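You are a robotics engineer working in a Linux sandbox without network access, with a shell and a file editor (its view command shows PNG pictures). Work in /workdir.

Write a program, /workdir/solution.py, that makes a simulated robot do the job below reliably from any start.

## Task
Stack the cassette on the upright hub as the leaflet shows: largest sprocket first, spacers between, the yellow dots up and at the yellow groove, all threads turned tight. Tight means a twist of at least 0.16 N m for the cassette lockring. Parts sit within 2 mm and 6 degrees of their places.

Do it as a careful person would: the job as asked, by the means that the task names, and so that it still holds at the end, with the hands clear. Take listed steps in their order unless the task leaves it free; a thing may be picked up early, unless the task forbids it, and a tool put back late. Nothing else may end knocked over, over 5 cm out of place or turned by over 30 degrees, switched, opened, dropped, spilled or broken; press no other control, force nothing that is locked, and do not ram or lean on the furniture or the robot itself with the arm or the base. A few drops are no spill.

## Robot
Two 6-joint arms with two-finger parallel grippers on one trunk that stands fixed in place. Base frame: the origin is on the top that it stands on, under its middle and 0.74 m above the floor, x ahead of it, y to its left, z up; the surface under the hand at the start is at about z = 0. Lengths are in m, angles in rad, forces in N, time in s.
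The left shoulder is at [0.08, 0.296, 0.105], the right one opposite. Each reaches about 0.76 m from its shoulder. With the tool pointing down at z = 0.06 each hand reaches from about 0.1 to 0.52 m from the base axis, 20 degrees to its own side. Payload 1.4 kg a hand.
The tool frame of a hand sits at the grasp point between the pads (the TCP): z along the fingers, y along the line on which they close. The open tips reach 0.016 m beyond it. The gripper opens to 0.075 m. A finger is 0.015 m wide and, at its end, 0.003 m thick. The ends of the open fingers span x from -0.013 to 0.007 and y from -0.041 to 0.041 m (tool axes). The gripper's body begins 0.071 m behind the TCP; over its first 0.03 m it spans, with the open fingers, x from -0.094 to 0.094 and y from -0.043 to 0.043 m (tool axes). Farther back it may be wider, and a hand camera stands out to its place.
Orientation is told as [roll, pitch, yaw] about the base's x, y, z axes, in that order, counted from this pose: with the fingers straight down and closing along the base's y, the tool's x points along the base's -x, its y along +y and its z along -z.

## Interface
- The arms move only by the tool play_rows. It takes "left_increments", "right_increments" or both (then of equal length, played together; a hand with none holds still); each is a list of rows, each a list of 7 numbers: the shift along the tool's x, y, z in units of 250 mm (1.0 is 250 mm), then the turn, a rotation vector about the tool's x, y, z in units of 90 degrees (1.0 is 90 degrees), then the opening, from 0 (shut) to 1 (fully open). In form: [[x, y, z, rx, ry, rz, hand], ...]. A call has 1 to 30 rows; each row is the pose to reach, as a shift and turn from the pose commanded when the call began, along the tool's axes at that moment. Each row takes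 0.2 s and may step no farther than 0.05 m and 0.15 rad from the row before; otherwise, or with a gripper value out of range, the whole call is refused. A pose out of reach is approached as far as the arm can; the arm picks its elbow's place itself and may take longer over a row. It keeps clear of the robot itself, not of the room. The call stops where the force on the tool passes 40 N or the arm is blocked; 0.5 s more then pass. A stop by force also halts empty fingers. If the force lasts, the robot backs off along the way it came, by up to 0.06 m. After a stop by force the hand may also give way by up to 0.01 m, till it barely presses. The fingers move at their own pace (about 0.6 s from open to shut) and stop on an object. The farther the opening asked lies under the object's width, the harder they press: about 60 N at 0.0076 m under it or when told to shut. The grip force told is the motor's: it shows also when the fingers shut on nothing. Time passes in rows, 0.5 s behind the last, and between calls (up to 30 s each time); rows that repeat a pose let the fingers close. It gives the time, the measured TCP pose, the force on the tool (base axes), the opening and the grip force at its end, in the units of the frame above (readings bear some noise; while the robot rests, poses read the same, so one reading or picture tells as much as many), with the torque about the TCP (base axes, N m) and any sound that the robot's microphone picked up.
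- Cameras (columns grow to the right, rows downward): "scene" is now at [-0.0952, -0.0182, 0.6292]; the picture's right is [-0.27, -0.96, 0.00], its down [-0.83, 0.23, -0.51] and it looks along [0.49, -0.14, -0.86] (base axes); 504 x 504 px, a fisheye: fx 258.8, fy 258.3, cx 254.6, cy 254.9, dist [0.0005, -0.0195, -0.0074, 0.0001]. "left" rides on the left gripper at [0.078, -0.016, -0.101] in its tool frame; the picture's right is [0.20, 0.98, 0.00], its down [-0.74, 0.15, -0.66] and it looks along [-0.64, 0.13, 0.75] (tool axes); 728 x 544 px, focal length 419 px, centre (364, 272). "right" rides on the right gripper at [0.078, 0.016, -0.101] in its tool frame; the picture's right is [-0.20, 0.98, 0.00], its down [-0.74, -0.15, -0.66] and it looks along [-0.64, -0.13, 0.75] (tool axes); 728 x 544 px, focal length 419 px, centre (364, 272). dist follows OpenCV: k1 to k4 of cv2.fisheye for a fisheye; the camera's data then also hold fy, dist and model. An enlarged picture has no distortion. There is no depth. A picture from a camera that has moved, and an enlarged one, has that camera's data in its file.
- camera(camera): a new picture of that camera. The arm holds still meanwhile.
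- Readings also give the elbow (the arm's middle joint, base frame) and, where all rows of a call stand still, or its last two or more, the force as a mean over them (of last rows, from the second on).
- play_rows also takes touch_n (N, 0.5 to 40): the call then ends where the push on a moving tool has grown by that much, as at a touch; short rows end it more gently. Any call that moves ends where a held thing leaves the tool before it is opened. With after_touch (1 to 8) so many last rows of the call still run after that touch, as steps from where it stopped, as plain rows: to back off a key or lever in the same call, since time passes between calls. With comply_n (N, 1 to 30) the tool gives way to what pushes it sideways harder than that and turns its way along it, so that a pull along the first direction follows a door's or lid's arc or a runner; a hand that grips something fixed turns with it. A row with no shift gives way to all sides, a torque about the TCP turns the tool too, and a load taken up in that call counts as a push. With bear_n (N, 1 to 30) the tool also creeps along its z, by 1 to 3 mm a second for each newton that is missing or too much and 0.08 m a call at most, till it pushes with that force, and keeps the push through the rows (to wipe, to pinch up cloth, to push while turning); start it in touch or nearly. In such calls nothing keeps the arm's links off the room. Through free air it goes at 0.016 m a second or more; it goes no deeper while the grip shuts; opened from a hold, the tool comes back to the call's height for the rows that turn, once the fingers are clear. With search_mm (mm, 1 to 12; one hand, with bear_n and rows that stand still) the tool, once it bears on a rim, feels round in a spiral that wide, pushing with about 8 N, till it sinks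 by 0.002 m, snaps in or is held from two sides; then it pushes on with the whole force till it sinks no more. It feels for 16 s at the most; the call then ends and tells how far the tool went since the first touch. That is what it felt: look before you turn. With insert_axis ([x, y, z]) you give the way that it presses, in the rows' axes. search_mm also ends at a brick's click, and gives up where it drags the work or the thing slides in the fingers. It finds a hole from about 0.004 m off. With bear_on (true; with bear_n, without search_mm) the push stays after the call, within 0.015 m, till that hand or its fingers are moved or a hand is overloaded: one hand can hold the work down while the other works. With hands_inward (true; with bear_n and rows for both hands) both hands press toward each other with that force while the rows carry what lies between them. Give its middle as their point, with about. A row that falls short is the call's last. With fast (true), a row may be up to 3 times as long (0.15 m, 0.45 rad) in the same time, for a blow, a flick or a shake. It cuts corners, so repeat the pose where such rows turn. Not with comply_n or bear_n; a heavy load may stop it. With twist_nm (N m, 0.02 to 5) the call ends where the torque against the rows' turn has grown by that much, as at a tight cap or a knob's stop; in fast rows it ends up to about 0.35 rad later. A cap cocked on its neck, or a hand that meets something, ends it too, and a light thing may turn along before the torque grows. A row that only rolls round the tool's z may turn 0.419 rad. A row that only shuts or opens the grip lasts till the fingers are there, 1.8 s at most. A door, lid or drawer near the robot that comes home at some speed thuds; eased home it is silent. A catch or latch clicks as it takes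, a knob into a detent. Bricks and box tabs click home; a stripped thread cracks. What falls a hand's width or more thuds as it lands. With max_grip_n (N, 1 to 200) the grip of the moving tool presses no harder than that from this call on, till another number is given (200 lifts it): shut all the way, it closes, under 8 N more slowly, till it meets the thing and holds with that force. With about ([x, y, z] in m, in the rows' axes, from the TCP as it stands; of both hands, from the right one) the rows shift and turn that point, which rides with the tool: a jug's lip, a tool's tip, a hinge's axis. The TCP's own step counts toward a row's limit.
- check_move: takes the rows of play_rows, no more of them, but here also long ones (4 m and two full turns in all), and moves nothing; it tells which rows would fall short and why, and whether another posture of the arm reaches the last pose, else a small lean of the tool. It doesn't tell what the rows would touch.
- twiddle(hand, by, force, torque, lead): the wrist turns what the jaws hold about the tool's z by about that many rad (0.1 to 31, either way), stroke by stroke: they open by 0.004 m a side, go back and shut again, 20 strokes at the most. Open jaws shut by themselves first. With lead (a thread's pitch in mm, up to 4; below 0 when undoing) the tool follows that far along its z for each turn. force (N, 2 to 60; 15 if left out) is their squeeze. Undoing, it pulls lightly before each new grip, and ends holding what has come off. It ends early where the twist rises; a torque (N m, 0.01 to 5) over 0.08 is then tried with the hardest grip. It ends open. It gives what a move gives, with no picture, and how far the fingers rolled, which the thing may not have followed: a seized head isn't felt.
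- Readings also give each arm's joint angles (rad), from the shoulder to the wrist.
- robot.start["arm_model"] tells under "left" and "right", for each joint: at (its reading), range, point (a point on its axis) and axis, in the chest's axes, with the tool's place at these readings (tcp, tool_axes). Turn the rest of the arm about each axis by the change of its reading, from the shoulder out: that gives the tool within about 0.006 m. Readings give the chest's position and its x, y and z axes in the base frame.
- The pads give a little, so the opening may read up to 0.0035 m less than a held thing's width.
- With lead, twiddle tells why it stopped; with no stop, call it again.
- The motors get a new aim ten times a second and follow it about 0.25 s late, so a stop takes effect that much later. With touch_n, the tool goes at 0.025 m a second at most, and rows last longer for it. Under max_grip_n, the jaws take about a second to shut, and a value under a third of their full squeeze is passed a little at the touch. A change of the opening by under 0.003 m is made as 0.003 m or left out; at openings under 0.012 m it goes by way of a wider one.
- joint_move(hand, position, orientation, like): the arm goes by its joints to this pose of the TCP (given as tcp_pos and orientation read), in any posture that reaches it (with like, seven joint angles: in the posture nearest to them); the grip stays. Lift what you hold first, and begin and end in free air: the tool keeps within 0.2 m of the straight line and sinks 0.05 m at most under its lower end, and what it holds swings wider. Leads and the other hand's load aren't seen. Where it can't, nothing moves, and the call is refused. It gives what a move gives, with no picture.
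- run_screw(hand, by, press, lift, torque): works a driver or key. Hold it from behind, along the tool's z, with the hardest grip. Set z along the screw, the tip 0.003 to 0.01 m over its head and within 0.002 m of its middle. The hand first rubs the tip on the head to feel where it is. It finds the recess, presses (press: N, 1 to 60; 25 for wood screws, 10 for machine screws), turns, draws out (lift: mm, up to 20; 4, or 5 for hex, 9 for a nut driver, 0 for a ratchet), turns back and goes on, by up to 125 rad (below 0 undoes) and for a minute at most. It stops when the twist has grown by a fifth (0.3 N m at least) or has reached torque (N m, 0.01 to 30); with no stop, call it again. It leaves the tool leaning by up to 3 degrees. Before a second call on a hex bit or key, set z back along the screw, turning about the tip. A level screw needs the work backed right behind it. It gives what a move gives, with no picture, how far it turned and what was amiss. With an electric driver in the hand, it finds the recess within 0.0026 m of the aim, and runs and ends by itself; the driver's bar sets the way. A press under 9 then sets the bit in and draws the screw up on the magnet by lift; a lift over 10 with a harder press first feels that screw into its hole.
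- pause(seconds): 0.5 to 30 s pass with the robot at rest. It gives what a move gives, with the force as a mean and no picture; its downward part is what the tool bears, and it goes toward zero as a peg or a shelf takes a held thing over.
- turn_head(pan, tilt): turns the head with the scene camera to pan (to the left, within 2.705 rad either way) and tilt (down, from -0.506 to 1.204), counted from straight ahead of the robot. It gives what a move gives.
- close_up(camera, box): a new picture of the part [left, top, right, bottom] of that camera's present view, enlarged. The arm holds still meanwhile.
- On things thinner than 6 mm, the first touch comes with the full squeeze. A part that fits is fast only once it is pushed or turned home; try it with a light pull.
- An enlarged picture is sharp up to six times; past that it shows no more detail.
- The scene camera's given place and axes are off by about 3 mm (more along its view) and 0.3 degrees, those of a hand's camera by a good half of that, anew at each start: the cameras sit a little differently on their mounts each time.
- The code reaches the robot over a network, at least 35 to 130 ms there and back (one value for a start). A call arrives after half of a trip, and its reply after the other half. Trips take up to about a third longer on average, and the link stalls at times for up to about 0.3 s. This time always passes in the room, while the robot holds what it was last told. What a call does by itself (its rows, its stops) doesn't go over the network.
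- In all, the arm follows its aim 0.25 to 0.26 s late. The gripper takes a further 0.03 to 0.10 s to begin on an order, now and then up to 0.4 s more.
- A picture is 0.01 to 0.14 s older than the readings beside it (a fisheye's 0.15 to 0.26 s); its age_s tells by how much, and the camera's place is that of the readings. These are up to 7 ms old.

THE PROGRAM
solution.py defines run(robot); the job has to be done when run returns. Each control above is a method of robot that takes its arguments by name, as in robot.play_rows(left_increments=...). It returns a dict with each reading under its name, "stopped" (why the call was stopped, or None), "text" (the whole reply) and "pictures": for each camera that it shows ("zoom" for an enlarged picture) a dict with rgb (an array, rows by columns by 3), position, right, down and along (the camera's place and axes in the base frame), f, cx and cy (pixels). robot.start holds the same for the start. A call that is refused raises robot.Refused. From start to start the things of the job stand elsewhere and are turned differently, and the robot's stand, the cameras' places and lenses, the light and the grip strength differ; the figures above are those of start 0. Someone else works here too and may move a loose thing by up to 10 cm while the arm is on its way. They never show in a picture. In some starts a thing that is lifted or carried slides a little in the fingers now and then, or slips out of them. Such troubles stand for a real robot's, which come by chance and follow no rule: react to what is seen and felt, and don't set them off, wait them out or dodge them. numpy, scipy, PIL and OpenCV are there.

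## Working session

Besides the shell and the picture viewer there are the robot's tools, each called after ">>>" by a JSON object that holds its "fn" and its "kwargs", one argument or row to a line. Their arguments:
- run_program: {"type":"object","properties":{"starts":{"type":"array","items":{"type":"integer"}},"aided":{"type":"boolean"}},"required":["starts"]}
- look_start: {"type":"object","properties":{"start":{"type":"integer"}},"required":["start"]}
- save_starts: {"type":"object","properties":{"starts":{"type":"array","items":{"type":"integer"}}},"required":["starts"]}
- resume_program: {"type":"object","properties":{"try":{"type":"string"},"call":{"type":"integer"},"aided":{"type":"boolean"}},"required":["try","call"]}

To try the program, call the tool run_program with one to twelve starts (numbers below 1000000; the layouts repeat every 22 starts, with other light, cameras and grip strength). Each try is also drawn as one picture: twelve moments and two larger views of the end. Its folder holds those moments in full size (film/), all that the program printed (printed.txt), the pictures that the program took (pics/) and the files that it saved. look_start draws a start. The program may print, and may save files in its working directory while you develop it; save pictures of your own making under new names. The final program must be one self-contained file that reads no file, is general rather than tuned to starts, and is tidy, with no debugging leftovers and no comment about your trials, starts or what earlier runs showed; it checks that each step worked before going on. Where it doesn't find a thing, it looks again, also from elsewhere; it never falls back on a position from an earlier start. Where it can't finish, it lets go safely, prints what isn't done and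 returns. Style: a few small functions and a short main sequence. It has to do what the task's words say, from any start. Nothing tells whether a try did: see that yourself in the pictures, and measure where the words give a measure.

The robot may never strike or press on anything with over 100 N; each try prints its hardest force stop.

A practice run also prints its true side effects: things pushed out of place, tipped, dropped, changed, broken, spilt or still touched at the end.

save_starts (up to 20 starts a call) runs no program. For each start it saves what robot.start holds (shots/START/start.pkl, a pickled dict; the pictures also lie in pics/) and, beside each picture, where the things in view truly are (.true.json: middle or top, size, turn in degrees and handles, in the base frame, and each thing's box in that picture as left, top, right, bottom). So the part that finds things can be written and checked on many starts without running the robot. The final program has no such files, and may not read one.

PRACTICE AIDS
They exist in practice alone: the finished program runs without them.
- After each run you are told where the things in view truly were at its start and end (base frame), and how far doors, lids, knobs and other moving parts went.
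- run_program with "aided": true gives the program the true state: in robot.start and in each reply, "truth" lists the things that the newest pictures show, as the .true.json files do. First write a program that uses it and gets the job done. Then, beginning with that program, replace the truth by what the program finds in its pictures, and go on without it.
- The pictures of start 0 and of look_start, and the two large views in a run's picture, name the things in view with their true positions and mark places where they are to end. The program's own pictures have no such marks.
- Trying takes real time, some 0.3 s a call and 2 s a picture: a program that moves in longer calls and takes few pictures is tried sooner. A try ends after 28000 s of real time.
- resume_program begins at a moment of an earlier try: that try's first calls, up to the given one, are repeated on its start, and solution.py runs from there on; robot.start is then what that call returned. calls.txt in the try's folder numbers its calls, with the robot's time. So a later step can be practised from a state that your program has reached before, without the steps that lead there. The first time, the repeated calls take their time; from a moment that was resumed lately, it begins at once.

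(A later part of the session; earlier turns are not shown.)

>>> {"fn": "resume_program", "kwargs": {
  "try": "033_start2",
  "call": 555,
  "aided": true
}}

```text
start 2: the program ran to its end; ended at 1477 s after 186 calls; force stops 0; side effects: none; picture: runs/038_start2/film.png
truly, at the start (base frame, m): thirty six tooth sprocket middle [0.444, 0.132, 0.086], turned 73.0 degrees; sprocket spacer middle [0.383, -0.167, 0.027], turned -100.0 degrees; thirty two tooth sprocket middle [0.407, 0.143, 0.078], turned 73.0 degrees; sprocket spacer middle [0.371, -0.238, 0.027], turned -100.0 degrees; twenty eight tooth sprocket middle [0.371, 0.154, 0.07], turned 73.0 degrees; sprocket spacer middle [0.359, -0.309, 0.027], turned -100.0 degrees; twenty four tooth sprocket middle [0.334, 0.165, 0.062], turned 73.0 degrees; sprocket spacer middle [0.346, -0.38, 0.027], turned -100.0 degrees; twenty one tooth sprocket middle [0.297, 0.177, 0.056], turned 73.0 degrees; sprocket spacer middle [0.334, -0.451, 0.027], turned -100.0 degrees; eighteen tooth sprocket middle [0.261, 0.188, 0.05], turned 73.0 degrees; sixteen tooth sprocket middle [0.224, 0.199, 0.046], turned 73.0 degrees; fourteen tooth sprocket middle [0.232, -0.153, 0.025], turned -100.0 degrees; twelve tooth sprocket middle [0.216, -0.241, 0.025], turned -100.0 degrees; eleven tooth sprocket middle [0.202, -0.325, 0.026], turned -100.0 degrees; amber reflector middle [0.35, 0.423, 0.039], turned -90.0 degrees
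truly, at the end (base frame, m): thirty six tooth sprocket middle [0.31, 0.015, 0.126], turned -90.0 degrees; thirty two tooth sprocket middle [0.31, 0.015, 0.13], turned -90.0 degrees; twenty eight tooth sprocket middle [0.31, 0.015, 0.134], turned -90.0 degrees; twenty four tooth sprocket middle [0.31, 0.015, 0.138], turned -90.0 degrees; sprocket spacer middle [0.31, 0.015, 0.155], turned -51.0 degrees; twenty one tooth sprocket middle [0.31, 0.015, 0.142], turned -90.0 degrees; sprocket spacer middle [0.31, 0.015, 0.158], turned -21.0 degrees; eighteen tooth sprocket middle [0.31, 0.015, 0.145], turned -91.0 degrees; sixteen tooth sprocket middle [0.31, 0.015, 0.149], turned -90.0 degrees; fourteen tooth sprocket middle [0.31, 0.015, 0.153], turned -90.0 degrees; twelve tooth sprocket middle [0.31, 0.015, 0.157], turned -90.0 degrees; eleven tooth sprocket middle [0.31, 0.015, 0.161], turned -90.0 degrees; cassette lockring middle [0.31, 0.015, 0.163], turned 51.0 degrees; sprocket board middle [0.333, 0.166, 0.014], turned -107.0 degrees; cassette leaflet middle [0.546, -0.206, 0.133], turned -89.0 degrees; spacer board middle [0.28, -0.295, 0.015], turned -100.0 degrees
```

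```bash
cd /workdir; grep -v "^\(left\|right\|chest\|head\)" runs/038_start2/log.txt | grep -v "run share" | cut -c1-200
```

```text
[555 0s 1r] plan the 11 tooth sprocket right lean 25 head -90 turn 0 0.0
[557 1161s 4r] f090 spot_pegged share 0.57 off [ 5.  -0.8 -0.2] [ 0.6 -1.2 -0.5] at [ 201.2 -326.1   23.8]
[563 1172s 13r] f091 line_up share 0.6 off [-0.3  0.6  0.7] [ 0.2 -0.8 -0.7] at [308.   18.3 188.1]
[563 1172s 14r] f092 find_hub_again share 0.6 off [ 1.3  0.2 -0.5] [-0.8  0.6  0.7] at [305.6  18.8 161.5]
[569 1180s 33r] rim 1.6
[574 1187s 42r]   wiggle 1 part [-0.7 -0.3 -0.2] [-0.6  0.3 -0.3] aim [ 0.7  0.1 -0.3] [-0.4  0.1  0.1] F [2.8, 3.3, 2.3] w 47.3
[574 1187s 42r] slip_on -> -0.2 depth 0.3
[580 1198s 58r] f093 find_stacked share 0.68 off [-0.   0.1 -0.5] [ 0.1 -0.3  0.1] at [307.   18.9 160.3]
[580 1198s 58r] STACKED the 11 tooth sprocket [-0.   0.1 -0.4] [ 0.1 -0.3  0.1]
[580 1198s 59r] plan the lockring right lean 25 head -60 turn -30 0.5
[582 1203s 62r] f094 spot_pegged share 0.85 off [ 3.4 -4.1  1.9] [-0.9 -0.1 -4.1] at [ 189.9 -414.5   28.7]
[592 1217s 71r] f095 line_up share 0.6 off [0.3 1.7 2.5] [ 0.2 -0.5 -0. ] at [306.4  18.  194. ]
[592 1217s 71r] f096 find_hub_again share 0.7 off [ 2.1 -0.5 -0.5] [-0.4 -0.3  1. ] at [304.8  19.5 161.5]
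[592 1217s 71r] hold [-0.4 -0.9 -3.5] [113.4 113.6 -25.8]
[597 1225s 86r]   wiggle 1 part [0.2 0.6 9.6] [-0.8  0.2  0. ] aim [-0.9  0.6  3.9] [-0.2  0.   0.1] F [0.6, 0.1, 3.3] w 38.7
[598 1230s 94r] stroke 0 True part [0.4 0.6 7.1] [ -0.5  -0.1 -79.5] aim [-0.9  0.6  3.6] [ -0.2  -0.1 -79.9] F [-0.7, -2.6, -0.1] M [0.01, 0.0, 0.03] w 38.7
[599 1232s 95r] pulled part [0.1 1.  7.7] [  0.5  -0.  -79.8] aim [-0.8  0.6 12.6] [ -0.2  -0.1 -79.9] F [-1.4, -2.4, -4.3] M [0.36, -0.05, 0.01] w 38.7
[603 1237s 99r] seen [-1.8  1.9  5.2] [-0.4 -0.2 -1.7] axis [-2.1  0.3  4.1] [-0.4 -0.2 -1.7]
[604 1239s 100r] gripped part [-0.5  0.1  8.4] [-0.2  0.2 -0. ] aim [-0.8  0.6  7.9] [-0.2  0.   0.1] F [0.3, -0.6, -0.4] M [-0.01, 0.0, -0.01] w 38.5
[605 1244s 104r] stroke 1 True part [-3.2 -0.1  8.1] [ -1.1   0.4 -79.4] aim [0.1 0.1 6.1] [  0.    0.1 -79.9] F [-0.8, 0.3, 0.0] M [-0.4, -0.05, 0.04] w 38.5
[609 1249s 107r] seen [-1.6  2.1  5.1] [-0.4 -0.2  1.6] axis [-1.9  0.3  4. ] [-0.4 -0.2  1.6]
[610 1251s 108r] gripped part [-0.7 -1.2  7.6] [-0.2  0.4 -0.3] aim [0.1 0.1 7.3] [0.1 0.  0.1] F [0.2, 0.2, 0.3] M [-0.11, -0.05, 0.01] w 37.8
[611 1256s 112r] stroke 2 True part [-4.5 -0.9  7.7] [ -0.9   0.8 -79.5] aim [-0.1  1.1  6.2] [  0.1   0.  -79.8] F [-1.1, -3.6, -0.2] M [-0.04, -0.03, 0.11] w 37.8
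[615 1261s 115r] seen [-1.6  1.9  5. ] [-0.5 -0.3 -3.1] axis [-1.8  0.2  4. ] [-0.5 -0.3 -3.1]
[616 1263s 116r] gripped part [-0.6  0.   7.1] [0.1 0.6 0.2] aim [-0.1  1.1  7.4] [ 0.1 -0.1  0.2] F [-0.8, 0.1, -0.1] M [-0.04, -0.13, -0.04] w 38.1
[617 1269s 119r] stroke 3 True part [-3.7 -0.1  7.4] [ -0.5   0.5 -79.7] aim [-1.2  0.9  6.6] [  0.1  -0.1 -80.1] F [1.5, 2.0, 1.4] M [-0.02, -0.04, 0.07] w 37.8
[621 1273s 122r] seen [-1.3  1.8  4.8] [-0.6 -0.2 -0.5] axis [-1.6  0.2  3.8] [-0.6 -0.2 -0.5]
[628 1280s 125r] gripped part [-0.3 -0.4  6.9] [ 0.2 -0.   0. ] aim [-0.2  0.2  7.1] [ 0.1 -0.2  0.1] F [0.4, -1.0, -0.2] M [0.05, 0.0, -0.01] w 38.5
[629 1285s 129r] stroke 4 True part [-3.1 -0.3  7.1] [ -0.9   0.  -79.7] aim [-0.1  0.1  6.1] [ -0.1  -0.1 -79.9] F [1.0, 1.0, 1.3] M [-0.14, -0.01, 0.03] w 38.5
[633 1290s 133r] seen [-0.8  1.5  4.5] [-0.6 -0.1  2.6] axis [-1.   0.1  3.6] [-0.6 -0.1  2.6]
[634 1292s 134r] gripped part [-0.6 -1.5  6.7] [-0.3  0.2 -0. ] aim [-0.1  0.1  7.4] [-0.1  0.   0.1] F [-0.9, -0.3, 0.0] M [-0.06, -0.15, 0.03] w 37.8
[635 1297s 138r] stroke 5 True part [-4.8 -0.8  6.4] [ -1.    0.4 -79.3] aim [-0.7  1.5  6.3] [  0.2  -0.2 -79.8] F [-0.2, -1.4, 0.7] M [-0.12, -0.03, 0.08] w 37.8
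[639 1302s 141r] seen [-1.3  1.4  4. ] [-0.5 -0.2 -2.2] axis [-1.4  0.2  3.2] [-0.5 -0.2 -2.2]
[640 1304s 142r] gripped part [-0.7 -0.1  7. ] [-0.3  0.1  0.1] aim [-0.7  1.5  7.6] [ 0.  -0.2  0.2] F [1.0, 0.7, 1.9] M [-0.04, 0.0, -0.02] w 37.8
[641 1310s 145r] stroke 6 True part [-3.4 -0.1  7.4] [ -0.8   0.  -80. ] aim [0.2 2.  6.2] [  0.4  -0.  -80.2] F [2.1, 2.1, 1.7] M [0.0, 0.14, 0.05] w 37.8
[645 1314s 149r] seen [-1.   1.5  3.7] [-0.5 -0.2  0.1] axis [-1.2  0.2  2.9] [-0.5 -0.2  0.1]
[648 1318s 150r] gripped part [-0.5  0.3  6.7] [ 0.2 -0.   0.1] aim [-0.8  0.8  6.2] [ 0.4 -0.1 -0.1] F [-0.8, 0.0, -0.4] M [-0.01, -0.06, -0.06] w 38.5
[649 1323s 154r] stroke 7 True part [-2.6 -0.2  6.7] [ -0.7   0.5 -79.8] aim [-1.1  0.3  4.3] [  0.4   0.3 -80. ] F [0.6, -2.0, 0.7] M [0.02, 0.08, 0.06] w 38.5
[653 1328s 164r] seen [-0.4  0.8  4.1] [-0.6 -0.1  2.8] axis [-0.5  0.   3.6] [-0.6 -0.1  2.8]
[655 1330s 165r] gripped part [-0.7  0.5  5.9] [ 0.2 -0.   0. ] aim [-1.2  1.3  6.3] [ 0.2 -0.3 -0. ] F [-1.8, -0.7, -0.2] M [0.01, -0.04, -0.02] w 38.5
[656 1336s 169r] stroke 8 True part [-2.9 -0.1  5.8] [ -0.8  -0.2 -79.3] aim [-0.5  1.5  5.5] [  0.2  -0.3 -79.8] F [0.8, -0.4, -0.2] M [-0.13, -0.13, 0.02] w 38.5
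[660 1341s 173r] seen [-1.2  1.7  3.7] [-0.6 -0.1  6. ] axis [-1.4  0.2  2.8] [-0.6 -0.1  6. ]
[666 1347s 176r] gripped part [-0.3  0.7  5.6] [ 0.1  0.1 -0. ] aim [0.3 1.7 7.4] [-0.   0.  -0.2] F [-0.9, 0.0, 0.0] M [-0.04, 0.08, 0.0] w 38.5
[667 1353s 180r] stroke 9 True part [-2.1  0.1  5.7] [ -0.7   0.1 -80.1] aim [0.3 1.3 6.4] [ -0.    0.  -80.3] F [2.8, 3.8, 3.3] M [-0.02, 0.2, 0.09] w 38.5
[671 1358s 184r] seen [-1.3  2.1  3.4] [-0.5 -0.2  0.7] axis [-1.6  0.2  2.2] [-0.5 -0.2  0.7]
[675 1363s 186r] gripped part [-0.4 -0.5  4.4] [-0.2 -0.  -0.1] aim [0.4 1.2 5.9] [ 0.1 -0.1 -0.1] F [-1.3, -0.1, -0.1] M [-0.02, 0.01, 0.0] w 38.3
[676 1368s 190r] stroke 10 True part [-3.5 -0.2  4.2] [ -0.9   0.2 -79.8] aim [0.2 1.5 5.2] [ -0.3   0.2 -80. ] F [-1.1, -4.5, 0.4] M [0.14, -0.12, 0.07] w 38.3
[680 1373s 193r] seen [-0.8  1.8  2.9] [-0.5 -0.2  3.6] axis [-1.1  0.1  1.9] [-0.5 -0.2  3.6]
[683 1376s 195r] gripped part [-0.5 -0.5  4.9] [0.1 0.1 0.1] aim [0.2 1.2 6.4] [ 0.  -0.1 -0.1] F [0.2, 0.7, 0.2] M [-0.04, -0.02, -0.01] w 38.5
[684 1382s 199r] stroke 11 True part [-3.5 -0.1  5.2] [ -1.1   0.3 -79.5] aim [0.9 1.4 5.5] [  0.2  -0.1 -80.1] F [0.4, -0.1, 0.4] M [-0.2, 0.11, 0.08] w 38.5
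[688 1387s 202r] seen [-1.8  2.   3.3] [-0.6 -0.2 -1. ] axis [-2.1  0.3  2.2] [-0.6 -0.2 -1. ]
[689 1388s 203r] gripped part [-0.6  0.1  5.4] [-0.2  0.2 -0.3] aim [0.9 1.4 6.8] [ 0.1 -0.2 -0.1] F [-1.6, -0.2, 0.2] M [0.03, -0.09, 0.0] w 38.1
[690 1394s 207r] stroke 12 True part [-3.4 -0.2  5.5] [ -0.2   0.2 -80.4] aim [0.6 1.  5.2] [  0.3   0.1 -80.1] F [-0.2, -0.7, -0.3] M [0.21, -0.03, 0.05] w 38.1
[694 1399s 210r] seen [-1.2  1.4  2.3] [-0.4 -0.1  1.1] axis [-1.4  0.2  1.5] [-0.4 -0.1  1.1]
[697 1402s 212r] gripped part [-0.8  0.3  5.4] [ 0.2 -0.  -0.1] aim [-0.4  1.6  4.6] [ 0.2 -0.2 -0.1] F [-0.7, -0.5, 0.2] M [0.04, -0.03, -0.07] w 38.3
[698 1408s 215r] stroke 13 True part [-2.8 -0.1  5.4] [ -1.    0.4 -79.4] aim [-0.   1.2  3. ] [  0.1   0.  -80. ] F [-0.6, 0.2, -0.4] M [-0.27, 0.02, 0.04] w 38.3
[702 1412s 227r] seen [-1.4  1.9  2.4] [-0.5 -0.2  4. ] axis [-1.6  0.2  1.4] [-0.5 -0.2  4. ]
[703 1414s 228r] gripped part [-0.4 -0.2  4.9] [-0.3  0.3 -0.2] aim [-0.   1.2  4.2] [ 0.1 -0.  -0. ] F [-1.5, -0.2, -0.5] M [-0.03, -0.1, -0.02] w 38.5
[704 1420s 232r] stroke 14 True part [-3.1 -0.6  5.1] [ -0.5   0.3 -79.8] aim [0.3 1.2 2.9] [  0.4  -0.1 -79.8] F [3.3, 1.1, 0.7] M [-0.01, 0.03, 0.07] w 38.5
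[708 1425s 251r] seen [-0.9  1.5  2.3] [-0.5 -0.2 -0.5] axis [-1.1  0.1  1.5] [-0.5 -0.2 -0.5]
[709 1427s 252r] gripped part [-0.8  0.2  4.3] [-0.2  0.2  0.3] aim [0.3 1.2 4.1] [ 0.2 -0.3  0.2] F [0.0, 0.2, -0.1] M [-0.02, -0.08, -0.02] w 38.3
[710 1432s 256r] stroke 15 True part [-3.4  0.1  4.4] [ -0.6  -0.2 -79.5] aim [-0.6  1.2  3.1] [  0.3  -0.1 -80.1] F [-0.9, -2.4, -0.7] M [-0.09, -0.07, 0.1] w 38.3
[714 1437s 272r] seen [-1.5  1.8  2. ] [-0.5 -0.2  1.5] axis [-1.7  0.2  1. ] [-0.5 -0.2  1.5]
[715 1439s 273r] gripped part [-0.6 -0.3  4.3] [-0.2  0.2  0. ] aim [-0.6  1.2  4.3] [ 0.1 -0.3 -0.1] F [0.5, 1.1, 1.5] M [-0.12, 0.13, 0.0] w 38.1
[716 1445s 277r] stroke 16 True part [-3.6 -0.3  4.3] [ -0.6  -0.1 -80.2] aim [-0.6  1.4  3.1] [  0.3  -0.1 -80.1] F [-0.7, -1.4, 0.3] M [-0.15, 0.01, 0.09] w 37.8
[720 1450s 294r] seen [-1.6  1.7  2. ] [-0.5 -0.2 -3.3] axis [-1.8  0.2  1.1] [-0.5 -0.2 -3.3]
[721 1451s 294r] gripped part [-0.5  0.6  4.5] [-0.  -0.  -0.1] aim [-0.6  1.4  4.3] [ 0.2 -0.2 -0.1] F [0.0, -0.1, -0.4] M [0.01, -0.01, -0.01] w 38.5
[722 1457s 299r] stroke 17 True part [-2.2 -0.3  4.6] [ -0.3  -0.1 -79.3] aim [0.2 0.4 2.7] [  0.3   0.  -80. ] F [4.5, 2.4, 3.0] M [0.09, 0.24, 0.24] w 38.5
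[726 1462s 317r] seen [-1.8  1.7  2.4] [-0.6 -0.2  0.1] axis [-2.   0.3  1.5] [-0.6 -0.2  0.1]
[727 1464s 325r] gripped part [-0.4 -1.3  3.7] [ 0.2  0.  -0.1] aim [0.3 0.4 4. ] [ 0.2 -0.2 -0. ] F [0.2, -0.9, 0.6] M [0.02, -0.08, -0.02] w 37.8
[728 1465s 338r]   !! play_rows stopped in row 3 (right hand): the torque grew by the amount asked; the commanded pose is now the measured one []
[729 1466s 348r] stroke 18 False part [-0.  -2.2  3.9] [-0.6  0.1 -5.6] aim [ 0.1 -2.3  3.8] [-0.6  0.1 -5.5] F [-0.3, -1.0, 0.6] M [-0.01, 0.05, -0.02] w 37.6
[730 1467s 360r] zero rows part [-0.  -2.2  3.9] [-0.6  0.1 -5.6] aim [ 0.1 -2.3  3.8] [-0.6  0.1 -5.5] F [0.0, 0.0, 0.3] M [0.02, 0.02, 0.01] w 37.6
[733 1469s 376r] time: 1468.8
[734 1470s 387r] over 3 part [-0.2 -2.1  3.8] [-0.7  0.1 -7. ] aim [ 0.1 -2.3  3.8] [-0.6  0.1 -8.5] F [-0.3, 0.7, -0.1] M [-0.14, 0.1, 0.26] w 37.6
[735 1471s 397r] over 6 part [-0.4 -2.2  4. ] [-0.7  0.2 -9.4] aim [ 0.1 -2.3  3.8] [ -0.6   0.  -11.5] F [0.6, 0.6, 1.4] M [-0.05, -0.1, 0.27] w 37.6
[736 1472s 407r] over 9 part [-0.5 -2.4  3.9] [ -0.6   0.2 -12.6] aim [ 0.1 -2.3  3.8] [ -0.6   0.  -14.5] F [1.2, -0.5, 1.0] M [0.09, -0.12, 0.29] w 37.6
[737 1473s 418r] over 12 part [-0.7 -2.8  3.8] [ -0.9   0.4 -14.7] aim [ 0.1 -2.3  3.8] [ -0.6   0.  -17.5] F [1.9, -0.1, 1.9] M [-0.05, 0.17, 0.53] w 37.6
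[738 1474s 427r] over 15 part [-1.3 -4.5  4.1] [ -1.    0.3 -19.2] aim [ 0.1 -2.3  3.8] [ -0.6  -0.  -20.5] F [2.3, -0.6, 0.3] M [0.01, 0.13, 0.19] w 36.7
[739 1475s 427r] over 18 part [-2.2 -5.3  4.2] [ -1.3   0.3 -21.8] aim [ 0.1 -2.3  3.8] [ -0.6  -0.  -23.5] F [1.6, 1.6, 0.3] M [0.02, 0.18, 0.25] w 36.5
[740 1476s 428r]   !! play_rows stopped in row 2 (right hand): the held thing left the tool; the commanded pose is now the measured one []
[741 1477s 428r]   ?? trouble ('the right arm was held up',) ['follow', 'move', 'run', '<module>', '_run_code', '_run_module_as_main']
[741 1477s 428r] TROUBLE the right arm was held up ['follow']
```

```bash
cd /workdir && ls && wc -l src/*.py && cat build.py
```

```text
__pycache__
build.py
dev.py
fake.py
lib0.py
lib1.py
lib2.py
lib3.py
lib4.py
main.py
models.py
pics
runs
see.py
sheet.py
shots
solution.py
src
start0
tmp
vis1.py
  165 src/a_geo.py
  242 src/b_arm.py
  138 src/c_see.py
  205 src/d_models.py
   70 src/e_survey.py
   76 src/f_bench.py
  146 src/g_plan.py
  125 src/h_rack.py
  187 src/i_hub.py
 1354 total
import glob
open('/workdir/main.py','w').write(''.join(open(f).read() for f in sorted(glob.glob('/workdir/src/*.py'))))
```

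```bash
cd /workdir && cat src/a_geo.py src/b_arm.py
```

```text
"""Stacks the ten-speed cassette on its hub and turns the lockring tight."""
import contextlib
import itertools

import cv2
import numpy as np
from numpy.linalg import inv, norm
from scipy import ndimage, optimize
from scipy.spatial.transform import Rotation

X, Y, Z = np.eye(3)
RANDOM = np.random.default_rng(0)


class Trouble(Exception):
    """A step did not work."""


def retry(times, step, recover):
    """Gives what the step gives; after a trouble it recovers and tries again."""
    for _ in range(times - 1):
        try:
            return step()
        except Trouble:
            recover()
    return step()


# ---------------------------------------------------------------- poses (4 x 4, also in batches)

def pose(place=(0, 0, 0), axes=np.eye(3)):
    place, axes = np.asarray(place, float), np.asarray(axes)
    T = np.zeros(np.broadcast_shapes(place.shape[:-1], axes.shape[:-2]) + (4, 4))
    T[..., :3, :3], T[..., :3, 3], T[..., 3, 3] = axes, place, 1
    return T


def turn(axis, angle):
    K = np.cross(np.eye(3), axis)
    angle = np.asarray(angle, float)[..., None, None]
    return pose(axes=np.eye(3) + np.sin(angle) * K + (1 - np.cos(angle)) * K @ K)


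def twist(v):
    return pose(v[..., :3], Rotation.from_rotvec(v[..., 3:]).as_matrix())


def untwist(T):
    return np.concatenate([T[..., :3, 3], Rotation.from_matrix(T[..., :3, :3]).as_rotvec()], -1)


def moved(T, by):
    return pose(by) @ T


def lifted(T, height):
    return moved(T, np.multiply.outer(height, Z))


def apply(T, points):
    return points @ np.swapaxes(T[..., :3, :3], -1, -2) + T[..., None, :3, 3]


def unit(v):
    return v / (norm(v, axis=-1, keepdims=True) + 1e-12)


def heading(T):
    return np.arctan2(T[1, 0], T[0, 0])


def level(T):
    return pose(T[:3, 3]) @ turn(Z, heading(T))


def wrap(angle):
    return (angle + np.pi) % (2 * np.pi) - np.pi


def grid(*values):
    return [v.ravel() for v in np.meshgrid(*values, indexing="ij")]


def line(start, end, step=0.02, angle=0.1):
    """The poses of a straight move, without its start."""
    v = untwist(inv(start) @ end)
    n = int(max(norm(v[:3]) / step, norm(v[3:]) / angle)) + 1
    return start @ twist(np.outer(np.arange(1, n + 1) / n, v))


# ---------------------------------------------------------------- kinematics of an arm

DOWN = pose(axes=np.diag([-1.0, 1, -1]))
FLANGE = pose([0.1663, 0, -0.044]) @ turn(Y, np.pi / 2)
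UPPER_ARM, FOREARM, BEND = 0.264, np.hypot(0.245, 0.06), np.arctan2(0.06, 0.245)
LOW = np.array([-2.58, -1.536, 0.35, -1.536, -1.536, -2.059])
HIGH = np.array([2.58, 2.059, 3.054, 1.536, 1.536, 2.059])


def links(base, q):
    """The poses of upper arm, forearm, wrist and tool."""
    upper = pose(base) @ turn(Z, q[..., 0]) @ pose([0.02, 0, 0]) @ turn(Y, q[..., 1])
    fore = upper @ pose([0, 0, UPPER_ARM]) @ turn(Y, q[..., 2] - np.pi / 2)
    wrist = fore @ pose([0.245, 0, 0.06]) @ turn(Y, q[..., 3])
    return upper, fore, wrist, wrist @ pose([0.074, 0, 0]) @ turn(Z, q[..., 4]) @ turn(X, q[..., 5]) @ FLANGE


def joints(base, T):
    """The joint angles for a tool pose; out of reach they lie beyond the elbow's range."""
    W = T @ inv(FLANGE)
    x, y, z = np.moveaxis(W[..., :3, 3] - base, -1, 0)
    swing = np.arctan2(y, x)
    M = turn(Z, -swing) @ W
    pitch = np.arctan2(-M[..., 2, 0], M[..., 0, 0])
    out, up = np.hypot(x, y) - 0.02 - 0.074 * np.cos(pitch), z + 0.074 * np.sin(pitch)
    elbow = np.arccos(np.clip((out**2 + up**2 - UPPER_ARM**2 - FOREARM**2) / (2 * UPPER_ARM * FOREARM), -1, 1))
    shoulder = np.arctan2(out, up) - np.arctan2(FOREARM * np.sin(elbow), UPPER_ARM + FOREARM * np.cos(elbow))
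    return np.stack([swing, shoulder, elbow + BEND, pitch - shoulder - elbow - BEND + np.pi / 2,
                     np.arcsin(np.clip(M[..., 1, 0], -1, 1)), np.arctan2(-M[..., 1, 2], M[..., 1, 1])], -1)


class Solid:
    """An obstacle: a box with the given half sizes, rounded about its z by radius."""

    def __init__(self, place, half, radius=0.0):
        self.inverse, self.half, self.radius = inv(place), np.array(half), radius

    def gap(self, balls):
        d = abs(apply(self.inverse, balls[..., :3])) - self.half
        side = np.hypot(np.maximum(d[..., 0], 0), np.maximum(d[..., 1], 0)) - self.radius
        return (np.hypot(np.maximum(side, 0), np.maximum(d[..., 2], 0)) - balls[..., 3]).min(-1)


def post(place, radius, bottom, top):
    return Solid(pose([place[0], place[1], (bottom + top) / 2]), [0, 0, (top - bottom) / 2], radius)


def carried(T, balls):
    centres = apply(T, balls[:, :3])
    return np.concatenate([centres, np.broadcast_to(balls[:, 3:], centres.shape[:-1] + (1,))], -1)


def gap_between(a, b):
    gaps = [(norm(a[..., :3] - ball[..., None, :3], axis=-1) - a[..., 3] - ball[..., 3:]).min(-1)
            for ball in np.moveaxis(b, -2, 0)]
    return np.min(gaps, 0)


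# Balls (x, y, z, radius) that cover the links.
UPPER_BALLS = np.array([(0, 0, z, r) for z, r in ((0, 0.036), (0.041, 0.036), (0.1, 0.028), (0.15, 0.03), (0.21, 0.032), (0.264, 0.042))])
FORE_BALLS = np.array([(x, 0, 0.06, 0.038) for x in (0.03, 0.085, 0.14, 0.19, 0.245)])
WRIST_BALLS = np.array([(0.04, 0, 0.02, 0.042), (0.074, 0, 0.065, 0.042)])
HAND_BALLS = np.array([(-0.044, 0, z, 0.032) for z in (-0.125, -0.165)]
                      + [(x, y, -0.083, 0.026) for x in (-0.075, -0.043, -0.011) for y in (-0.026, 0.026)])


def camera_balls(side):
    return np.array([(0.085, -0.016 * side, -0.112, 0.026), (0.035, -0.008 * side, -0.113, 0.016)])


def finger_balls(width):
    """From the roots to the two tips."""
    plate = ((-0.081, -0.063, 0.016), (-0.042, -0.055, 0.015), (-0.005, -0.055, 0.016), (-0.028, -0.027, 0.009),
             (-0.004, -0.024, 0.009), (-0.008, -0.005, 0.007), (0.001, 0.009, 0.005))
    return np.array([(x, s * (width / 2 + r - 0.003), z, r) for x, z, r in plate for s in (1, -1)])


# ---------------------------------------------------------------- an arm

FULL_OPENING = 0.075
ROW_UNITS = np.repeat([0.25, np.pi / 2], 3)
ERROR_SPREAD = np.r_[np.radians([1, 0.4, 0.4, 1, 1, 5]), 0.01, 0.01, 0.01]
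PARKED = {"left": (1.8, -0.3, 1.5, 0.5, 0, 0), "right": (-2.0, 0.2, 1.1, 0.6, 0, 0)}
WRIST_SLACK = np.array([0, 0, 0, 0.06, 0, 0])
TRUNK = Solid(pose(0.035 * X) @ turn(Y, -0.37), [0, 0, 0.7], 0.034)
OUT_OF_SIGHT = (-2.45, 1.0, 0.6, -1.0, 0, 0)


class Arm:
    """Takes and gives true poses: the readings are corrected by joint offsets and a shift of the base."""

    def __init__(self, robot, hand, obstacles):
        self.robot, self.hand, self.obstacles = robot, hand, obstacles
        self.side = 1 if hand == "left" else -1
        self.base = np.array([0.06, 0.3 * self.side, 0.105])
        self.error = np.zeros(9)
        self.reply = robot.start
        self.told = self.reading
        self.opening = min(self.width, FULL_OPENING)
        self.part, self.hold = None, np.eye(4)
        self.other, self.barred = None, []
        self.picture = robot.camera(camera=hand)["pictures"][hand]
        view, model = View(self.picture), finger_model(self.width)
        fingers = view.fit(model, view.slide(model, self.reading, 0.005), [0.002, 0.002, 0.002, 0.0001, 0.0001, 0.003])
        off = (inv(self.reading) @ fingers.place)[:3, 3] if fingers.share > 0.5 else np.zeros(3)
        self.mount = pose(-off) @ inv(self.reading) @ camera_pose(self.picture)

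    @property
    def reading(self):
        axes = Rotation.from_euler("xyz", self.reply[self.hand + "_orientation"]).as_matrix()
        return pose(self.reply[self.hand + "_tcp_pos"], axes) @ DOWN

    @property
    def width(self):
        return self.reply[self.hand + "_gripper_width"]

    @property
    def tool(self):
        return self.corrected(self.reading)

    @property
    def aim(self):
        return self.corrected(self.told)

    @property
    def held(self):
        """The pose of the part in the hand; hold is the tool's pose in that part's frame."""
        return self.tool @ inv(self.hold)

    @property
    def lag(self):
        return self.aim @ inv(self.tool)

    def forward(self, q):
        return links(self.base + self.error[6:], q + self.error[:6])[-1]

    def inverse(self, T):
        return joints(self.base + self.error[6:], T) - self.error[:6]

    def corrected(self, reading):
        return self.forward(joints(self.base, reading))

    def balls(self, q, width=None):
        """The balls round upper arm, forearm with wrist, camera, hand and fingers."""
        upper, fore, wrist, tool = links(self.base + self.error[6:], q + self.error[:6])
        fingers = finger_balls(max(self.width, self.opening) if width is None else width)
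        return (carried(upper, UPPER_BALLS), np.concatenate([carried(fore, FORE_BALLS), carried(wrist, WRIST_BALLS)], -2),
                carried(tool, camera_balls(self.side)), carried(tool, HAND_BALLS), carried(tool, fingers))

    def room(self, q, width=None, near=()):
        """The least distance to anything, with 0.1 rad to a joint's end counting as 0.02 m.

        The fingers may touch the obstacles that are named in near."""
        q = np.asarray(q)
        play = np.minimum(q - LOW, HIGH - q).min(-1)
        inside = np.minimum(q - LOW, HIGH + WRIST_SLACK - q).min(-1) > 0
        room = np.where(inside, 0.005 + np.maximum(0.15 * play, 0.05 * play), -0.01)
        if not inside.any():
            return room
        q = q[inside]
        upper, fore, camera, hand, fingers = self.balls(q, width)
        load = [carried(self.forward(q) @ inv(self.hold), self.part.balls())] if self.part and not near else []
        grip = np.concatenate([hand, fingers, *load], -2)
        bulk = np.concatenate([upper, fore, camera, hand], -2)
        whole = np.concatenate([upper, fore, camera, grip], -2)
        plate, far_base = Solid(pose(self.base * (1, 1, 0)), [0.034, 0.093, 0.049]), post(self.other.base, 0.06, 0, 0.14)
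        gaps = [room[inside], TRUNK.gap(whole), far_base.gap(whole), norm(fore[:, -1, :2] - self.base[:2], axis=-1) - 0.08]
        for balls, margin in ((camera, 0.002), (grip, 0.011)):
            gaps += [plate.gap(balls) - margin, gap_between(balls, upper) - margin]
        gaps += [0.06 * norm(q - barred, axis=-1) for barred in self.barred]
        gaps += [solid.gap(bulk if name in near else whole) for name, solid in self.obstacles()]
        if not near:
            other = np.concatenate(self.other.balls(self.other.inverse(self.other.tool)))
            gaps.append(gap_between(whole, other) - 0.015)
        room[inside] = np.min(gaps, 0)
        return room

    def reachable(self, poses):
        """The joint angles for the poses; where the wrist can't bend that far, the tool leans outward."""
        for _ in range(6):
            q = self.inverse(poses)
            excess = np.maximum(q[:, 3] - HIGH[3] + 0.004, 0)
            poses = pose(poses[:, :3, 3]) @ twist(np.c_[0 * q[:, :3], polar(excess / 2, q[:, 0] - np.pi / 2)]) @ pose(axes=poses[:, :3, :3])
        return q

    def rows(self, poses, opening):
        steps = untwist(inv(self.told) @ poses) / ROW_UNITS
        return {self.hand + "_increments": [[*map(float, step), float(opening / FULL_OPENING)] for step in steps]}

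    def play(self, poses, opening=None, **options):
        """Moves through the poses; tells whether it got to their end without a stop."""
        self.opening = self.opening if opening is None else opening
        poses = links(self.base, self.reachable(np.array(poses)))[-1]
        for i in range(0, len(poses), 30):
            self.reply = self.robot.play_rows(**self.rows(poses[i:i + 30], self.opening), **options)
            self.told = poses[i:i + 30][-1]
            if self.reply["stopped"] or "out of reach" in self.reply["text"]:
                self.aim_anew()
                return False
        return True

    def aim_anew(self):
        """After a call that ended early, the commanded pose is set to a known one."""
        self.told = self.reading
        with contextlib.suppress(self.robot.Refused):
            self.reply = self.robot.joint_move(hand=self.hand, position=self.reply[self.hand + "_tcp_pos"],
                                               orientation=self.reply[self.hand + "_orientation"])

    def follow(self, poses, opening=None, **options):
        if not self.play(poses, opening, **options):
            self.barred.append(self.inverse(self.tool))
            raise Trouble(f"the {self.hand} arm was held up")

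    def move(self, T, step=0.02, opening=None, rest=0):
        self.follow([*line(self.aim, T, step)] + [T] * rest, opening)

    def grip(self, opening, **options):
        self.follow([self.aim] * 2, opening, **options)

    def relax(self):
        """Aims at where the tool is, so that it stops pushing."""
        self.move(self.tool)

    def settle(self, T, across=0.001, height=0.0006):
        """Aims beyond T by what the soft joints fall short of it; since they stick and slip, that may take some tries."""
        for _ in range(8):
            miss = untwist(inv(self.tool) @ T)
            if (abs(T - self.tool)[:3, 3] < (across, across, height)).all() and norm(miss[3:]) < 0.015:
                return
            if norm((self.tool - self.aim)[:3, 3] / (0.008, 0.008, 0.018)) > 1:
                raise Trouble(f"the {self.hand} hand touches something")
            self.move(self.aim @ twist(0.8 * miss), 0.01)

    def clear_ways(self, starts, ends, tight):
        """Which straight ways in joint space keep their distance; near the tight places less of it will do."""
        clear = np.ones(len(starts), bool)
        for parts in ((0.25, 0.5, 0.75, 1), np.arange(1, 32, 2) / 32, np.arange(1, 64, 2) / 64):
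            q = starts[clear, None] + (ends - starts)[clear, None] * np.array(parts)[:, None]
            need = np.min([room - 0.003 + 0.04 * norm(q - place, axis=-1) for place, room in tight], 0)
            clear[clear] = (self.room(q) > np.minimum(0.018, need)).all(-1)
            if not clear.any():
                break
        return clear

    def route(self, start, goal):
        """Grows ways from both ends till two of them can be joined."""
        tight, trees = [(end, self.room(end)) for end in (start, goal)], ([[start]], [[goal]])
        tried = np.zeros((0, 0), bool)
        for _ in range(25):
            tips = [np.array([way[-1] for way in tree]) for tree in trees]
            lengths = [np.array([norm(np.diff(way, axis=0), axis=1).sum() for way in tree]) for tree in trees]
            cost = np.add.outer(*lengths) + norm(tips[0][:, None] - tips[1], axis=-1)
            tried = np.pad(tried, [(0, now - before) for now, before in zip(cost.shape, tried.shape)])
            cost = np.where(tried, np.inf, cost * RANDOM.uniform(1, 1.3, cost.shape))
            i, j = np.unravel_index(np.argsort(cost, None)[:80], cost.shape)
            tried[i, j] = True
            for k in np.flatnonzero(self.clear_ways(tips[0][i], tips[1][j], tight)):
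                return trees[0][i[k]] + trees[1][j[k]][::-1]
            for tree, own, far in zip(trees, tips, (goal, start)):
                parents, spread = RANDOM.integers(len(tree), size=60), RANDOM.uniform(0.1, 0.7, (60, 1))
                vias = own[parents] + RANDOM.uniform(0, 0.4, (60, 1)) * (far - own[parents])
                vias += spread * (RANDOM.normal(size=(60, 6)) - [0, 0.7, 0, 0, 0, 0])
                tree += [tree[parents[k]] + [vias[k]] for k in np.flatnonzero(self.clear_ways(own[parents], vias, tight))]
        raise Trouble(f"the {self.hand} arm finds no free way")

    def travel(self, T, opening=None):
        """Goes to T round the obstacles."""
        self.opening = self.opening if opening is None else opening
        way = self.route(self.inverse(self.aim), self.inverse(T))
        poses = []
        for a, b in zip(way, way[1:]):
            if norm(b - a) > 1e-6:
                fine = self.forward(np.linspace(a, b, 101))
                steps = untwist(inv(fine[:-1]) @ fine[1:])
                rows = np.maximum(norm(steps[:, :3], axis=1) / 0.046, norm(steps[:, 3:], axis=1) / 0.14).max() * 100
                poses += [*self.forward(np.linspace(a, b, int(rows) + 2)[1:]), self.forward(b)]
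        self.follow(poses or [T])

    def rise(self):
        """Takes the fingers straight up, leaning the hand outward so that the wrist can follow."""
        T, parts = self.aim, np.arange(1, 9) / 8
        across = turn(Z, self.inverse(T)[0])[:3, 1]
        self.follow(pose(T[:3, 3] + np.outer(parts, 0.16 * Z)) @ turn(across, -0.8 * parts) @ pose(axes=T[:3, :3]))

    def park(self, posture=None):
        parked = np.array(posture or PARKED[self.hand])
        if self.inverse(self.aim)[0] * self.side < abs(parked[0]) - 0.2:
            self.travel(self.forward(parked))

    def look(self, point=None, size=None):
        """A picture from the hand's camera, enlarged to a square of that size round the point."""
        if point is None:
            picture = self.robot.camera(camera=self.hand)["pictures"][self.hand]
        else:
            picture = enlarge(self.robot, self.hand, self.picture, self.tool @ self.mount, point, size)
        axes = self.reading[:3, :3].T @ camera_pose(picture)[:3, :3]
        return View(picture, self.tool @ pose(self.mount[:3, 3], axes))

    def vantage(self, point, toward, distance, spread=0.2, near=None):
        """A free tool pose from which the camera sees the point, from about the direction toward."""
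        n = 6000
        away = unit(unit(toward) + RANDOM.normal(0, spread, (n, 3)))
        far = distance * RANDOM.uniform(0.85, 1.5, n)
        aside = turn(Y, RANDOM.uniform(-0.3, 0.3, n)) @ turn(X, RANDOM.uniform(-0.35, -0.08, n))
        across = unit(np.cross(away, RANDOM.normal(size=(n, 3))))
        cameras = pose(point + away * far[:, None], np.stack([across, np.cross(across, away), -away], -1)) @ aside
        tools = cameras @ inv(self.mount)
        q = self.inverse(tools)
        room = self.room(q)
        near = self.inverse(self.aim if near is None else near)
        cost = norm(away - unit(toward), axis=1) + 0.5 * far / distance + 0.15 * norm(q - near, axis=1)
        sight = np.r_[point, 0] + np.c_[away * far[:, None], np.zeros(n)][:, None] * np.linspace(0.15, 1, 8)[:, None]
        other = np.concatenate(self.other.balls(self.other.inverse(self.other.tool))[:-1])
        cost += 40 * np.maximum(0.04 - room, 0) + 30 * np.maximum(0.05 - gap_between(sight, other), 0)
        if room[cost.argmin()] < 0.015:
            raise Trouble(f"the {self.hand} camera can't get there")
        return tools[cost.argmin()]
```

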